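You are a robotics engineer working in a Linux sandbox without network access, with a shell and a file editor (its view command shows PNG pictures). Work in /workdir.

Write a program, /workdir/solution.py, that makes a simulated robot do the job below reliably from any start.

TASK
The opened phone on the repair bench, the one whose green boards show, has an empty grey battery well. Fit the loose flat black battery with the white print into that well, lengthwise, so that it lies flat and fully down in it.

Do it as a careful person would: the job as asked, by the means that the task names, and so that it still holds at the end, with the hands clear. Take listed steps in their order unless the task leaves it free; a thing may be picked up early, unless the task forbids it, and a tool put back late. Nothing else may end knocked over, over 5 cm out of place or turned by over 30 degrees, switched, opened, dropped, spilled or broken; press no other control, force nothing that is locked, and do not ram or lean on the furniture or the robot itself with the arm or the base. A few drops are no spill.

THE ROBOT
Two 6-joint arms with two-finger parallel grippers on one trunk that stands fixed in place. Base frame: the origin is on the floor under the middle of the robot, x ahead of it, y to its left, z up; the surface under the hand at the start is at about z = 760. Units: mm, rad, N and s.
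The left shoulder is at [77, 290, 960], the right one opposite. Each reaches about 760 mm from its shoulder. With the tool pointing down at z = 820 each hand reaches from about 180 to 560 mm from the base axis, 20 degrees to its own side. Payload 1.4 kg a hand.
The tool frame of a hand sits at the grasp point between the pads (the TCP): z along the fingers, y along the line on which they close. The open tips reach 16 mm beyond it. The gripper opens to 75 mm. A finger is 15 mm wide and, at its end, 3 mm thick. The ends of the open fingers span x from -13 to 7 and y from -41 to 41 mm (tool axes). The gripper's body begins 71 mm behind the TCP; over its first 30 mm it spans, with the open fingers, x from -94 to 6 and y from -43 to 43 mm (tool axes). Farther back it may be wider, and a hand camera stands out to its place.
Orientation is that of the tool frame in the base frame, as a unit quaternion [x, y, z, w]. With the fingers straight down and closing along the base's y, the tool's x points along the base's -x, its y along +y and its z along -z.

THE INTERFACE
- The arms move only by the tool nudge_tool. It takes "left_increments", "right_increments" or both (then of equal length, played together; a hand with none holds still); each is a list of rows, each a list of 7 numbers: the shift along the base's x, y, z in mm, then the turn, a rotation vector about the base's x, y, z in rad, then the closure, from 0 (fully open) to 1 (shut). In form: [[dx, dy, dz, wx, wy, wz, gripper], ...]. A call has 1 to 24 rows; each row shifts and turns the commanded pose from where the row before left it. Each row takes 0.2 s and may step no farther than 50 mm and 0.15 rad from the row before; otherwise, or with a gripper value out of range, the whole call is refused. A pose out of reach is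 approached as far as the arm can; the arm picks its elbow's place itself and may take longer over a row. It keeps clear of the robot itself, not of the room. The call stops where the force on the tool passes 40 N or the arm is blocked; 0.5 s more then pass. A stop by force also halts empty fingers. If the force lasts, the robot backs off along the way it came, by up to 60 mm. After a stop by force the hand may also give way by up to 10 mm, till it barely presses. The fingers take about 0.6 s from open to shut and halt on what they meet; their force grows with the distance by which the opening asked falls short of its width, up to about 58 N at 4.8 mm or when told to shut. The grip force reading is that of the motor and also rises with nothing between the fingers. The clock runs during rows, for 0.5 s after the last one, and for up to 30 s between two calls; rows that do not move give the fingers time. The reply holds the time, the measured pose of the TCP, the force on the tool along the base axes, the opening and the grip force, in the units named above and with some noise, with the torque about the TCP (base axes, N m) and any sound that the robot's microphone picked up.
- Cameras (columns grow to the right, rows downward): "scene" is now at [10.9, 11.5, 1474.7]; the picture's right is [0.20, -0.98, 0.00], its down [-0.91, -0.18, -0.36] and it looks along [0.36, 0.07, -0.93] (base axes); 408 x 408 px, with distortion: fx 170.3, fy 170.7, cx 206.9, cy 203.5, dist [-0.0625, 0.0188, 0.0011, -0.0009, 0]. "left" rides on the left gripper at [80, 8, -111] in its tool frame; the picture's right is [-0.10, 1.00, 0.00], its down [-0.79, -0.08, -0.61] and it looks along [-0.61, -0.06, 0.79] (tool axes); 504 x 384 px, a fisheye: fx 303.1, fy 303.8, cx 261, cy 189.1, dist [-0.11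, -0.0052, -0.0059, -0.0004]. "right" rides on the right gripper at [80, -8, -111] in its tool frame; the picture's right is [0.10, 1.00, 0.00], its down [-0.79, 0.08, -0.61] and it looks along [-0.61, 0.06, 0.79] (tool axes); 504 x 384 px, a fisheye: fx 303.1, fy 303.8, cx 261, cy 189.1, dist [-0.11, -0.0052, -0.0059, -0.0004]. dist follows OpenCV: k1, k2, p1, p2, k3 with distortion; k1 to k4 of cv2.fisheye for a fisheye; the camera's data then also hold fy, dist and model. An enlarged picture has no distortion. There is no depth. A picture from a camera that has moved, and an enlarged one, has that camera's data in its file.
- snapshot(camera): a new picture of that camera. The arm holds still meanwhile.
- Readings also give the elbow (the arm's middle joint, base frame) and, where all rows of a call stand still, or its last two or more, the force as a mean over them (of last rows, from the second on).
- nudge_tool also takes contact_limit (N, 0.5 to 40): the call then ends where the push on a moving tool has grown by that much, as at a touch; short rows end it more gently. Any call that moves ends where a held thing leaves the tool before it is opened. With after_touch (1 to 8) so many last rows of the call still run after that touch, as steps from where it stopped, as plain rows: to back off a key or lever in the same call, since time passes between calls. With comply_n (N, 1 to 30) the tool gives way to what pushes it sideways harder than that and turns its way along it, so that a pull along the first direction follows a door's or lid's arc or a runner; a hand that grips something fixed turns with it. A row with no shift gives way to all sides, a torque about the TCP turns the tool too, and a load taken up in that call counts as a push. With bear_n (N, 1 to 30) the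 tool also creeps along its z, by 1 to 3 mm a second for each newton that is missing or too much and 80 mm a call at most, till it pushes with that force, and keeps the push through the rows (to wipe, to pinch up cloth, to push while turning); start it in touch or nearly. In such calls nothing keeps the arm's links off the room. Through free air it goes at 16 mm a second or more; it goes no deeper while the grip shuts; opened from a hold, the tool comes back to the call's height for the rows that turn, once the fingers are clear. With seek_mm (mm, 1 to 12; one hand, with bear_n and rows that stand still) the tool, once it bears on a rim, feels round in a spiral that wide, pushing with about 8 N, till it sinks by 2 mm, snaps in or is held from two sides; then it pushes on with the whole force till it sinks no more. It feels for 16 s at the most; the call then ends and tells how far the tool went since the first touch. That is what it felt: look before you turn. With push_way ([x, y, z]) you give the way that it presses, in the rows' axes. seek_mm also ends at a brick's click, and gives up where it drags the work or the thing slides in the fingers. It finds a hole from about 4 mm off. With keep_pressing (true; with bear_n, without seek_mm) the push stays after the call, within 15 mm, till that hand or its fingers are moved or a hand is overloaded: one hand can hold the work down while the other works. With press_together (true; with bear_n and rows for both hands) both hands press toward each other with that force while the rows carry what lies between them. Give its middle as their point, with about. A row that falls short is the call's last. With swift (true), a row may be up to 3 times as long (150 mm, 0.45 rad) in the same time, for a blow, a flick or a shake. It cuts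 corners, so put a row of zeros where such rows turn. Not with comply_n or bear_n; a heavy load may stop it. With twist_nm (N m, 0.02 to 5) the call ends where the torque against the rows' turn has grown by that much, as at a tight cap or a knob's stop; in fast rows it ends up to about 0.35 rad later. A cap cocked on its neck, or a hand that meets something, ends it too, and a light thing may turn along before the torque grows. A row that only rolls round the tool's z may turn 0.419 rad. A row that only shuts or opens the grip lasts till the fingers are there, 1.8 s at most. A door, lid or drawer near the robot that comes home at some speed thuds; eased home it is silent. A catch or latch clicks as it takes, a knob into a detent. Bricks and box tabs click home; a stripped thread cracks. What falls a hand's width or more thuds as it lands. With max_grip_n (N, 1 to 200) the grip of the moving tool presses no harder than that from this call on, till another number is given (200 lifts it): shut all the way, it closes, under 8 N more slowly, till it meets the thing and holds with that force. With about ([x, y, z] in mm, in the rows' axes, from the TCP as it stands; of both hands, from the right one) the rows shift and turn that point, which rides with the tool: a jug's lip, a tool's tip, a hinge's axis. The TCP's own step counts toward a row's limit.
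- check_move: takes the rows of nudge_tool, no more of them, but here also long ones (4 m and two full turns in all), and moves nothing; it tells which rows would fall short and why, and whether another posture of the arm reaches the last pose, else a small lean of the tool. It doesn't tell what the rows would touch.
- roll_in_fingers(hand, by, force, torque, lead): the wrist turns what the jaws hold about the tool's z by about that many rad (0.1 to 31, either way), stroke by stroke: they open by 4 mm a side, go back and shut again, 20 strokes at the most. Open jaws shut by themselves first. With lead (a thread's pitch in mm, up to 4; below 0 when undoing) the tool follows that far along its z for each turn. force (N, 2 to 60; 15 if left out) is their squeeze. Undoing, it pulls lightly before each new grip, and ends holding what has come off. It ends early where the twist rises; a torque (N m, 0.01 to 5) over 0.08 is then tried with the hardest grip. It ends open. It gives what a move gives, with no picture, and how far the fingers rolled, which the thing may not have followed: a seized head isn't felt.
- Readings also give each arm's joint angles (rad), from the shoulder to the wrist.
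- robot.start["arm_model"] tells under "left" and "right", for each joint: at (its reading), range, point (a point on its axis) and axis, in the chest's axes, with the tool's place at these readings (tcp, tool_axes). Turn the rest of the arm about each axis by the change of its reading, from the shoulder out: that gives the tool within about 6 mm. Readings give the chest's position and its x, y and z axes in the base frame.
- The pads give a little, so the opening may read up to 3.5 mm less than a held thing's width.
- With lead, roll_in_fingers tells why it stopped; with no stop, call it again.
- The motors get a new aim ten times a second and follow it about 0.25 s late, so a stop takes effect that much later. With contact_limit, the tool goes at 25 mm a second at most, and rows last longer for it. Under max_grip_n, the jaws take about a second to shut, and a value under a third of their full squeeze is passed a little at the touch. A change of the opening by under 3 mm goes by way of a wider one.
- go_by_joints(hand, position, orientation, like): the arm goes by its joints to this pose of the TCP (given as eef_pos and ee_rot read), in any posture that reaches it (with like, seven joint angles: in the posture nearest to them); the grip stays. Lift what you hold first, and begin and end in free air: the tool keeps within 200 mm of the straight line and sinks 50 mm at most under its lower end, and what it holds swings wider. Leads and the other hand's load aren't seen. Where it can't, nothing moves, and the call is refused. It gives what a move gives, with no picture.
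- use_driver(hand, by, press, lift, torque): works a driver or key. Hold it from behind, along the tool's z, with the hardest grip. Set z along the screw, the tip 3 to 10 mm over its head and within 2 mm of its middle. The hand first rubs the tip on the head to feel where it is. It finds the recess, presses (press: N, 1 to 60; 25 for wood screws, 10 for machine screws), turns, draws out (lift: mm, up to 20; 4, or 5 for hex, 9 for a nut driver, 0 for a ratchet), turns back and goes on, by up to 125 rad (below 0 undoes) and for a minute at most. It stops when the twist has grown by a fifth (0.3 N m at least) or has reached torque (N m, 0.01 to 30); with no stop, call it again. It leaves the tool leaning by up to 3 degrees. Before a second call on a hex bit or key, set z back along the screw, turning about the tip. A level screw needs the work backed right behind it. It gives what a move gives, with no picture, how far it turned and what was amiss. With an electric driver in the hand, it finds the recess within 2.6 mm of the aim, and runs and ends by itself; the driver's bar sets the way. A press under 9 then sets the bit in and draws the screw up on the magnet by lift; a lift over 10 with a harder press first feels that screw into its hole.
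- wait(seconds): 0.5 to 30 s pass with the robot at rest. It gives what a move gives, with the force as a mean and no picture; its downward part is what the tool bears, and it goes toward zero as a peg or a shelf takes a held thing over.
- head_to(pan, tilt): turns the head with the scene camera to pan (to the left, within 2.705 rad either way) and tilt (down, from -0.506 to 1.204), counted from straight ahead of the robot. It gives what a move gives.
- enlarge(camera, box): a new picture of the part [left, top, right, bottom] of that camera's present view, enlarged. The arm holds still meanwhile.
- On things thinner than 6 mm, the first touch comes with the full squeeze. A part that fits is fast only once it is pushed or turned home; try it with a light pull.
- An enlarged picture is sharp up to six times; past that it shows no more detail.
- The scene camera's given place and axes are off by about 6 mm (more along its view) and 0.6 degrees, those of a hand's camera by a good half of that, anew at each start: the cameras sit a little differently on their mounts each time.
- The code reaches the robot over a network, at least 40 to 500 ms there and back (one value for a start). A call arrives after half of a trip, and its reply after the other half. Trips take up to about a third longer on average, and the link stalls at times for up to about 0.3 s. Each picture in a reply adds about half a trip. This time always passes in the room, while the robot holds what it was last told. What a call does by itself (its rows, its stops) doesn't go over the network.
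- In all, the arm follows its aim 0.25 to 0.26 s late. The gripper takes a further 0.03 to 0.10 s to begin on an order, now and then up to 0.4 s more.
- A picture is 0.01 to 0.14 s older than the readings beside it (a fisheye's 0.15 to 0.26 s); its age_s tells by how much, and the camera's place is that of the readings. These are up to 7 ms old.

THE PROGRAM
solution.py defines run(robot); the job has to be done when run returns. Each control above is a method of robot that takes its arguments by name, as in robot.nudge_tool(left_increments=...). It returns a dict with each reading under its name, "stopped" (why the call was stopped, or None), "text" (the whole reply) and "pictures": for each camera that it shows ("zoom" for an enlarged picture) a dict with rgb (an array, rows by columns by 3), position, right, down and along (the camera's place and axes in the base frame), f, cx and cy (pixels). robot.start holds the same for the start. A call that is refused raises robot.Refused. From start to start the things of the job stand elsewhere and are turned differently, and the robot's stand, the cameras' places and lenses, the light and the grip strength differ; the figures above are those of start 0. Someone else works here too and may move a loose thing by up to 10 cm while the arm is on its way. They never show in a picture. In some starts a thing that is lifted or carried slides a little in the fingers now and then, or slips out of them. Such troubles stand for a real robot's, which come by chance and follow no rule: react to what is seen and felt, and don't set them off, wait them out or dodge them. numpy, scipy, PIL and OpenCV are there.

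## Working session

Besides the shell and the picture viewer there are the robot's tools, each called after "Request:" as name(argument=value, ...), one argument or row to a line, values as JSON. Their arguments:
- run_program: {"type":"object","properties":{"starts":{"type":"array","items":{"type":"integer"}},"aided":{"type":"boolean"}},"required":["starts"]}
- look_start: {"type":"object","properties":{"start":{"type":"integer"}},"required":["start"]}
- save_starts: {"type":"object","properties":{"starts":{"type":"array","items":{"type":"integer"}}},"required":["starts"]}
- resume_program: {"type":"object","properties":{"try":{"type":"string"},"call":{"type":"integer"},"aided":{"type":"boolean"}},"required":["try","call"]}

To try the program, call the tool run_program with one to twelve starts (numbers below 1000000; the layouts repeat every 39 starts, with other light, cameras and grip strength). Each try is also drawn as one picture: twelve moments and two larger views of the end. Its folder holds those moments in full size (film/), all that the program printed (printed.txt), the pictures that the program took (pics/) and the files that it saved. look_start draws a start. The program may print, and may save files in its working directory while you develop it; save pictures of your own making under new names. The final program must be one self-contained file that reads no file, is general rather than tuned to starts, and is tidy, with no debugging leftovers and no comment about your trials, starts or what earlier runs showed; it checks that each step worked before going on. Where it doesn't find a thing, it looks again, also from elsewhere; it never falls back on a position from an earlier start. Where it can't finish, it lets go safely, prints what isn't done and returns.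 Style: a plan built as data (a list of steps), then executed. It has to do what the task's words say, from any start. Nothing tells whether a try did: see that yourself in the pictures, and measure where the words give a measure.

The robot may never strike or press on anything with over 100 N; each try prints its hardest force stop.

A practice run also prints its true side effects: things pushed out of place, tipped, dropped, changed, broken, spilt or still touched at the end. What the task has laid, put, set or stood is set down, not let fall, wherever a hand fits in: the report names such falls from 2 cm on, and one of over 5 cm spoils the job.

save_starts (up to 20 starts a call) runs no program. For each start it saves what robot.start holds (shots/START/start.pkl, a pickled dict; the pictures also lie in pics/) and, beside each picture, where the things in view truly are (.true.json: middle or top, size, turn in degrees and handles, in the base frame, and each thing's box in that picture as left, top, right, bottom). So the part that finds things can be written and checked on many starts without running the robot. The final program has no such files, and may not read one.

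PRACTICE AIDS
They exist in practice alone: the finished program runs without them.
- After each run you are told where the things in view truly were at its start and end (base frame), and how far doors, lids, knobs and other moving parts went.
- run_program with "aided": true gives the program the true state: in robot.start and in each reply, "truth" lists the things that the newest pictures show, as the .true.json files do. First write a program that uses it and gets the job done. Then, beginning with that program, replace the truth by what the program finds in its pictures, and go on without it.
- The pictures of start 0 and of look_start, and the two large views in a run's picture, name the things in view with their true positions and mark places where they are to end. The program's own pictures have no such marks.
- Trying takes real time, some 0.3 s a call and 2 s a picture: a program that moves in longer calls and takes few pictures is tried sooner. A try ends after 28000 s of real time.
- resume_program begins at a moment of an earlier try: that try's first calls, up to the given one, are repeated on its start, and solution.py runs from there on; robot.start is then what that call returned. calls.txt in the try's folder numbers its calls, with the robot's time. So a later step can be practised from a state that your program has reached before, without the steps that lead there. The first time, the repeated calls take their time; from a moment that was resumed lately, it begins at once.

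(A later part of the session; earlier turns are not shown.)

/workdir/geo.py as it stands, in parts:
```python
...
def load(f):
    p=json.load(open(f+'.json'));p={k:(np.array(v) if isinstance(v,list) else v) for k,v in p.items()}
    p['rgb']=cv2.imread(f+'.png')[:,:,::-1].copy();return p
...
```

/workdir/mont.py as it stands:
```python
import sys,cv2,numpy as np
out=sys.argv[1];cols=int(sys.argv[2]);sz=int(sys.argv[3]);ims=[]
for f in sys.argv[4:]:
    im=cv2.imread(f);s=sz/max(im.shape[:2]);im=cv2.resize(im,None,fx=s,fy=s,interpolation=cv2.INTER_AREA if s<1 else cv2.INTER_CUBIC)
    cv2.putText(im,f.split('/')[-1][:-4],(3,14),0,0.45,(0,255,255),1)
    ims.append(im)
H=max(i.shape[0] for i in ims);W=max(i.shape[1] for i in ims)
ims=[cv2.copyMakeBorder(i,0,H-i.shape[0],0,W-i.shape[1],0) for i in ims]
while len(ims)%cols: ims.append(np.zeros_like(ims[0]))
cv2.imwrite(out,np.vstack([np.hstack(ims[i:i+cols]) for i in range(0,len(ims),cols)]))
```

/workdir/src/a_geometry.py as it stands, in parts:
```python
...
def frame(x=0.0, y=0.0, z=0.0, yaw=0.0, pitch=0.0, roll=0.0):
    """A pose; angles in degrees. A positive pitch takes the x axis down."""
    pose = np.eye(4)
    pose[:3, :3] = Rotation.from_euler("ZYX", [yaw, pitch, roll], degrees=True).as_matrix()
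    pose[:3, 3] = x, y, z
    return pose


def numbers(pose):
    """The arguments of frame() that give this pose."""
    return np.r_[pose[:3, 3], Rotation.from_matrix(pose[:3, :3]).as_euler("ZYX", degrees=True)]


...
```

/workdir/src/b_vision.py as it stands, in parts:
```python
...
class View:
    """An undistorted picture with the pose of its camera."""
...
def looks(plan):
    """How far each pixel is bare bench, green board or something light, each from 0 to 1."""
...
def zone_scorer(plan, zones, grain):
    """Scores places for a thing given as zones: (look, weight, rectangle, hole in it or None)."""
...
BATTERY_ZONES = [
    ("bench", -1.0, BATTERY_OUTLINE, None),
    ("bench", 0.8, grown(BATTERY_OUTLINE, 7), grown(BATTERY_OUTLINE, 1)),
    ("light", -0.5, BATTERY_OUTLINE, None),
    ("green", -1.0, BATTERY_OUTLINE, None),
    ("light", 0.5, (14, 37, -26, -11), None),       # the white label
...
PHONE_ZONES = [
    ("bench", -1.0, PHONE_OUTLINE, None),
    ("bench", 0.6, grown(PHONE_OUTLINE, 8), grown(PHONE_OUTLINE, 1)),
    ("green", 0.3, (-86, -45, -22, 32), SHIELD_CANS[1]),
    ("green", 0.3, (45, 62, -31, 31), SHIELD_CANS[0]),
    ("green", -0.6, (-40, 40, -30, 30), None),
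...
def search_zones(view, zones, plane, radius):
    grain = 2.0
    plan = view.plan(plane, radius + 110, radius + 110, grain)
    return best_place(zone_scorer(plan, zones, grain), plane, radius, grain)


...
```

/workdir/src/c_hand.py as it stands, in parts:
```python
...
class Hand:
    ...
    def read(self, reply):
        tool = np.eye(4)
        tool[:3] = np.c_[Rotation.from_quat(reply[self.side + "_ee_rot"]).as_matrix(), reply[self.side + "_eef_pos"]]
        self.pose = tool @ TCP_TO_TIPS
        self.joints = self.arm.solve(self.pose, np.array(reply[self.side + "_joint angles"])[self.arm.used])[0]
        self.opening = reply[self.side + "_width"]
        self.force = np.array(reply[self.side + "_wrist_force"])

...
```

Request:
run_program(
  starts=[13,8,5,28],
  aided=true,
)

```text
start 13: the program ran to its end; ended at 11 s after 7 calls; force stops 0; side effects: none; picture: runs/012_start13/film.png
truly, at the start (base frame, mm): fitted battery middle [608.0, -100.0, 762.0], turned -47.0 degrees; phone battery well top [444.0, 65.0, 762.0], turned 135.0 degrees; opened phone middle [453.0, 57.0, 763.0], turned 135.0 degrees; flux tin lid middle [414.0, 315.0, 776.0], turned 135.0 degrees; flux tin middle [414.0, 315.0, 768.0], turned 135.0 degrees; inner cover middle [665.0, -255.0, 761.0], turned 135.0 degrees; steel parts dish middle [552.0, 163.0, 768.0], turned 135.0 degrees; nylon spudger middle [500.0, 316.0, 762.0], turned 137.0 degrees
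truly, at the end (base frame, mm): fitted battery middle [608.0, -100.0, 762.0], turned -47.0 degrees; phone battery well top [444.0, 65.0, 762.0], turned 135.0 degrees; glass dish middle [318.0, 445.0, 775.0], turned 135.0 degrees; battery tester middle [230.0, 513.0, 767.0], turned 135.0 degrees; flux tin lid middle [414.0, 315.0, 776.0], turned 135.0 degrees; flux tin middle [414.0, 315.0, 768.0], turned 135.0 degrees; battery test button middle [232.0, 559.0, 775.0], slid to -0.0 (shut 0.0, open 2.0); suction cup middle [421.0, 487.0, 781.0], turned 165.0 degrees; speaker module middle [465.0, 415.0, 765.0], turned 125.0 degrees; camera module middle [492.0, 431.0, 765.0], turned 155.0 degrees; nylon spudger middle [500.0, 316.0, 762.0], turned 137.0 degrees; opening pick middle [520.0, 363.0, 763.0], turned -175.0 degrees; dark parts pot middle [439.0, 612.0, 778.0], turned 135.0 degrees; blue flux brush middle [484.0, 594.0, 766.0], turned 140.0 degrees; green bottle cap middle [564.0, 423.0, 766.0], turned 135.0 degrees; white cleaning brush middle [518.0, 571.0, 770.0], turned -117.0 degrees
truly, parts that move: battery test button slides from 0 (shut) to 2 (open) mm: -0 at the start, -0 to -0 on the way, -0 at the end
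[]
{'position': array([  23.3,    0.1, 1484.2]), 'right': array([ 0., -1.,  0.]), 'down': array([-0.87, -0.  , -0.5 ]), 'along': array([ 0.5 ,  0.  , -0.87]), 'f': 164.5, 'cx': 206.9, 'cy': 203.5, 'fy': 165.0, 'dist': array([-0.06,  0.02,  0.  , -0.  ,  0.  ]), 'model': 'radial', 'age_s': 0.024}

start 8: the program ran to its end; ended at 9 s after 7 calls; force stops 0; side effects: none; picture: runs/012_start8/film.png
truly, at the start (base frame, mm): fitted battery middle [438.0, -180.0, 762.0], turned 45.0 degrees; phone battery well top [373.0, 65.0, 762.0], turned 135.0 degrees; opened phone middle [382.0, 57.0, 763.0], turned 135.0 degrees; steel parts dish middle [481.0, 163.0, 768.0], turned 135.0 degrees; flux tin lid middle [343.0, 315.0, 776.0], turned 135.0 degrees; flux tin middle [343.0, 315.0, 768.0], turned 135.0 degrees; nylon spudger middle [429.0, 316.0, 762.0], turned 137.0 degrees; straight tweezers leg middle [537.0, 208.0, 764.0], turned to -0.0 degrees (shut 0.0, open 2.0); straight tweezers middle [529.0, 216.0, 761.0], turned 133.0 degrees; SIM card tray middle [509.0, 296.0, 764.0], turned 136.0 degrees; yellow screen cloth middle [582.0, 70.0, 761.0]; opening pick middle [449.0, 363.0, 763.0], turned -175.0 degrees; SIM card tray middle [532.0, 307.0, 764.0], turned 138.0 degrees; inner cover middle [594.0, -255.0, 761.0], turned 135.0 degrees; speaker module middle [394.0, 415.0, 765.0], turned 125.0 degrees; opening pick middle [495.0, 367.0, 763.0], turned 135.0 degrees
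truly, at the end (base frame, mm): fitted battery middle [438.0, -180.0, 762.0], turned 45.0 degrees; phone battery well top [373.0, 65.0, 762.0], turned 135.0 degrees; glass dish middle [247.0, 445.0, 775.0], turned 135.0 degrees; flux tin lid middle [343.0, 315.0, 776.0], turned 135.0 degrees; flux tin middle [343.0, 315.0, 768.0], turned 135.0 degrees; suction cup middle [350.0, 487.0, 781.0], turned 165.0 degrees; speaker module middle [394.0, 415.0, 765.0], turned 125.0 degrees; battery tester middle [159.0, 513.0, 767.0], turned 135.0 degrees; camera module middle [421.0, 431.0, 765.0], turned 155.0 degrees; nylon spudger middle [429.0, 316.0, 762.0], turned 137.0 degrees; opening pick middle [449.0, 363.0, 763.0], turned -175.0 degrees; green bottle cap middle [493.0, 423.0, 766.0], turned 135.0 degrees; opening pick middle [495.0, 367.0, 763.0], turned 135.0 degrees; dark parts pot middle [368.0, 612.0, 778.0], turned 135.0 degrees; white cleaning brush middle [447.0, 571.0, 770.0], turned -117.0 degrees; blue flux brush middle [414.0, 594.0, 766.0], turned 140.0 degrees
truly, parts that move: straight tweezers leg turns from 0 (shut) to 2 (open) degrees: -0 at the start, -0 to -0 on the way, -0 at the end
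[]
{'position': array([  23.2,   -0.1, 1484.1]), 'right': array([-0., -1.,  0.]), 'down': array([-0.87,  0.  , -0.5 ]), 'along': array([ 0.5 , -0.  , -0.87]), 'f': 188.2, 'cx': 206.9, 'cy': 203.5, 'fy': 188.6, 'dist': array([-0.06,  0.02,  0.  , -0.  ,  0.  ]), 'model': 'radial', 'age_s': 0.089}

start 5: the program ran to its end; ended at 9 s after 7 calls; force stops 0; side effects: none; picture: runs/012_start5/film.png
truly, at the start (base frame, mm): fitted battery middle [518.0, -13.0, 762.0], turned 9.0 degrees; phone battery well top [409.0, 101.0, 762.0], turned 135.0 degrees; flux tin lid middle [378.0, 350.0, 776.0], turned 135.0 degrees; flux tin middle [378.0, 350.0, 768.0], turned 135.0 degrees; opened phone middle [417.0, 92.0, 763.0], turned 135.0 degrees; steel parts dish middle [516.0, 198.0, 768.0], turned 135.0 degrees; nylon spudger middle [465.0, 351.0, 762.0], turned 137.0 degrees; opening pick middle [484.0, 399.0, 763.0], turned -175.0 degrees; SIM card tray middle [544.0, 331.0, 764.0], turned 136.0 degrees; straight tweezers leg middle [572.0, 243.0, 764.0], turned to -0.0 degrees (shut 0.0, open 2.0); straight tweezers middle [564.0, 252.0, 761.0], turned 133.0 degrees; speaker module middle [429.0, 450.0, 765.0], turned 125.0 degrees; glass dish middle [283.0, 481.0, 775.0], turned 135.0 degrees; SIM card tray middle [567.0, 342.0, 764.0], turned 138.0 degrees; opening pick middle [531.0, 402.0, 763.0], turned 135.0 degrees; camera module middle [457.0, 466.0, 765.0], turned 155.0 degrees
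truly, at the end (base frame, mm): fitted battery middle [518.0, -13.0, 762.0], turned 9.0 degrees; phone battery well top [409.0, 101.0, 762.0], turned 135.0 degrees; glass dish middle [283.0, 481.0, 775.0], turned 135.0 degrees; flux tin lid middle [378.0, 350.0, 776.0], turned 135.0 degrees; flux tin middle [378.0, 350.0, 768.0], turned 135.0 degrees; battery tester middle [194.0, 548.0, 767.0], turned 135.0 degrees; suction cup middle [385.0, 523.0, 781.0], turned 165.0 degrees; speaker module middle [429.0, 450.0, 765.0], turned 125.0 degrees; nylon spudger middle [465.0, 351.0, 762.0], turned 137.0 degrees; battery test button middle [197.0, 594.0, 775.0], slid to -0.0 (shut 0.0, open 2.0); camera module middle [457.0, 466.0, 765.0], turned 155.0 degrees; opening pick middle [484.0, 399.0, 763.0], turned -175.0 degrees; opening pick middle [531.0, 402.0, 763.0], turned 135.0 degrees; green bottle cap middle [528.0, 458.0, 766.0], turned 135.0 degrees; SIM card tray middle [544.0, 331.0, 764.0], turned 136.0 degrees; dark parts pot middle [404.0, 647.0, 778.0], turned 135.0 degrees
truly, parts that move: straight tweezers leg turns from 0 (shut) to 2 (open) degrees: -0 at the start, -0 to -0 on the way, -0 at the end; battery test button slides from 0 (shut) to 2 (open) mm: -0 at the start, -0 to -0 on the way, -0 at the end
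[]
{'position': array([  23.4,   -0.1, 1484.4]), 'right': array([-0., -1.,  0.]), 'down': array([-0.87,  0.  , -0.5 ]), 'along': array([ 0.5 , -0.  , -0.87]), 'f': 177.1, 'cx': 206.9, 'cy': 203.5, 'fy': 177.6, 'dist': array([-0.06,  0.02,  0.  , -0.  ,  0.  ]), 'model': 'radial', 'age_s': 0.092}

start 28: the program ran to its end; ended at 9 s after 7 calls; force stops 0; side effects: none; picture: runs/012_start28/film.png
truly, at the start (base frame, mm): fitted battery middle [556.0, -169.0, 762.0], turned -110.0 degrees; phone battery well top [409.0, 30.0, 762.0], turned 135.0 degrees; opened phone middle [417.0, 21.0, 763.0], turned 135.0 degrees; flux tin lid middle [378.0, 279.0, 776.0], turned 135.0 degrees; flux tin middle [378.0, 279.0, 768.0], turned 135.0 degrees; steel parts dish middle [516.0, 127.0, 768.0], turned 135.0 degrees; nylon spudger middle [465.0, 281.0, 762.0], turned 137.0 degrees; straight tweezers leg middle [572.0, 173.0, 764.0], turned to -0.0 degrees (shut 0.0, open 2.0); straight tweezers middle [564.0, 181.0, 761.0], turned 133.0 degrees; glass dish middle [283.0, 410.0, 775.0], turned 135.0 degrees; opening pick middle [484.0, 328.0, 763.0], turned -175.0 degrees; SIM card tray middle [544.0, 260.0, 764.0], turned 136.0 degrees; inner cover middle [629.0, -290.0, 761.0], turned 135.0 degrees; speaker module middle [429.0, 380.0, 765.0], turned 125.0 degrees; yellow screen cloth middle [618.0, 34.0, 761.0]; SIM card tray middle [567.0, 271.0, 764.0], turned 138.0 degrees
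truly, at the end (base frame, mm): fitted battery middle [556.0, -169.0, 762.0], turned -110.0 degrees; phone battery well top [409.0, 30.0, 762.0], turned 135.0 degrees; glass dish middle [283.0, 410.0, 775.0], turned 135.0 degrees; battery tester middle [194.0, 477.0, 767.0], turned 135.0 degrees; flux tin lid middle [378.0, 279.0, 776.0], turned 135.0 degrees; suction cup middle [385.0, 452.0, 781.0], turned 165.0 degrees; battery test button middle [197.0, 523.0, 775.0], slid to -0.0 (shut 0.0, open 2.0); flux tin middle [378.0, 279.0, 768.0], turned 135.0 degrees; speaker module middle [429.0, 380.0, 765.0], turned 125.0 degrees; camera module middle [457.0, 395.0, 765.0], turned 155.0 degrees; nylon spudger middle [465.0, 281.0, 762.0], turned 137.0 degrees; opening pick middle [484.0, 328.0, 763.0], turned -175.0 degrees; dark parts pot middle [404.0, 576.0, 778.0], turned 135.0 degrees; solder reel middle [71.0, 537.0, 772.0], turned 135.0 degrees; blue flux brush middle [449.0, 558.0, 766.0], turned 140.0 degrees; white cleaning brush middle [483.0, 536.0, 770.0], turned -117.0 degrees
truly, parts that move: straight tweezers leg turns from 0 (shut) to 2 (open) degrees: -0 at the start, -0 to -0 on the way, -0 at the end; battery test button slides from 0 (shut) to 2 (open) mm: -0 at the start, -0 to -0 on the way, -0 at the end
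[]
{'position': array([  23.4,   -0.1, 1484.4]), 'right': array([-0., -1.,  0.]), 'down': array([-0.87,  0.  , -0.5 ]), 'along': array([ 0.5 , -0.  , -0.87]), 'f': 212.7, 'cx': 206.9, 'cy': 203.5, 'fy': 213.3, 'dist': array([-0.06,  0.02,  0.  , -0.  ,  0.  ]), 'model': 'radial', 'age_s': 0.035}
```

```bash
cd /workdir && python mont.py v/m.png 4 408 $(for k in 1 2 3; do for s in 13 8 5 28; do ls runs/012_start$s/pics/*zoom.png | sed -n ${k}p; done; done)
```

```text
(no output)
```

View /workdir/v/m.png

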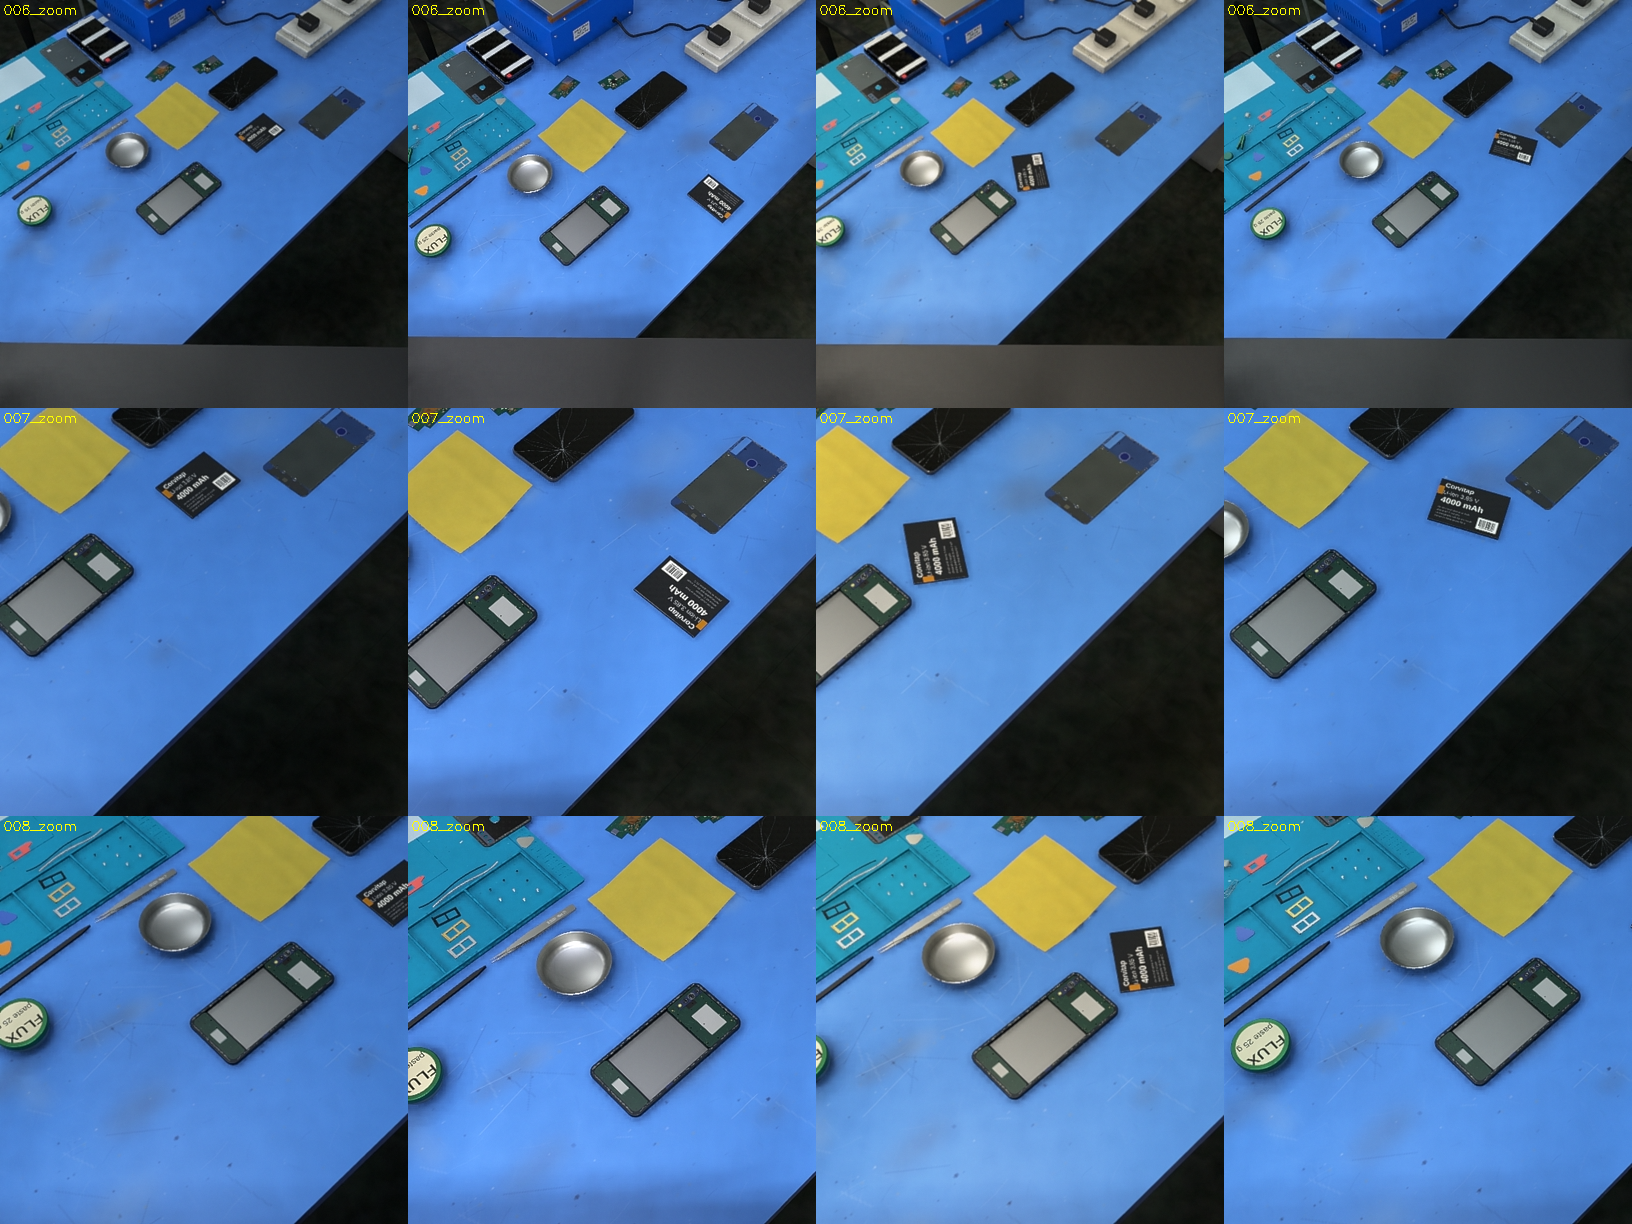

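```bash
cd /workdir && cat > t13.py <<'EOF'
import pickle,json,glob,time,geo
exec(open('src/a_geometry.py').read()+open('src/b_vision.py').read()+open('src/c_hand.py').read())
ims=[]
for s in (13,8,5,28):
    v=View(geo.load(f'runs/012_start{s}/pics/006_zoom'))
    plane=frame(450,0,763)
    for Z in (PHONE_ZONES,BATTERY_ZONES):
        t=time.process_time();sc,p=search_zones(v,Z,plane,300)
        t=time.process_time()-t
        plan=v.plan(plane,410,410,2.0)
        c=((p[:2,3]-plane[:2,3])/2+205).astype(int)
        f=zone_scorer(plan,Z,2.0)
        S=np.max([f(y) for y in range(0,360,6)],0);S2=S.copy();cv2.circle(S2,tuple(map(int,c)),25,-9,-1)
        k=np.unravel_index(S2.argmax(),S.shape)
        print(s,round(sc,2),numbers(p)[:4],round(t,1),'second',S2.max().round(2),(np.array(k[::-1])-205)*2+plane[:2,3])
    L=looks(plan);ims.append(np.vstack([plan[:,:,::-1],255*np.dstack([L['bench'],L['green'],L['light']])]))
cv2.imwrite('v/m.png',np.hstack(ims))
EOF
python t13.py
```

```text
13 1.61 [446.   58.  763.  133.5] 6.0 second 0.6 [680.  48.]
13 1.1 [ 606. -112.  763.  -45.] 10.6 second 0.64 [556. 162.]
8 1.61 [386.  60. 763. 135.] 6.1 second 0.64 [ 846. -244.]
8 1.1 [ 450. -188.  763.   45.] 10.2 second 0.61 [498. 166.]
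5 1.35 [404.  94. 763. 135.] 6.2 second 0.82 [496.  -2.]
5 1.03 [508.  -18.  763.   10.5] 11.4 second 0.62 [376. 116.]
28 1.66 [420.  34. 763. 135.] 6.9 second 0.61 [660.  26.]
28 1.1 [ 568.  -168.   763.  -109.5] 11.0 second 0.62 [532. 140.][ WARN:0@135.095] global loadsave.cpp:1063 imwrite_ Unsupported depth image for selected encoder is fallbacked to CV_8U.
```

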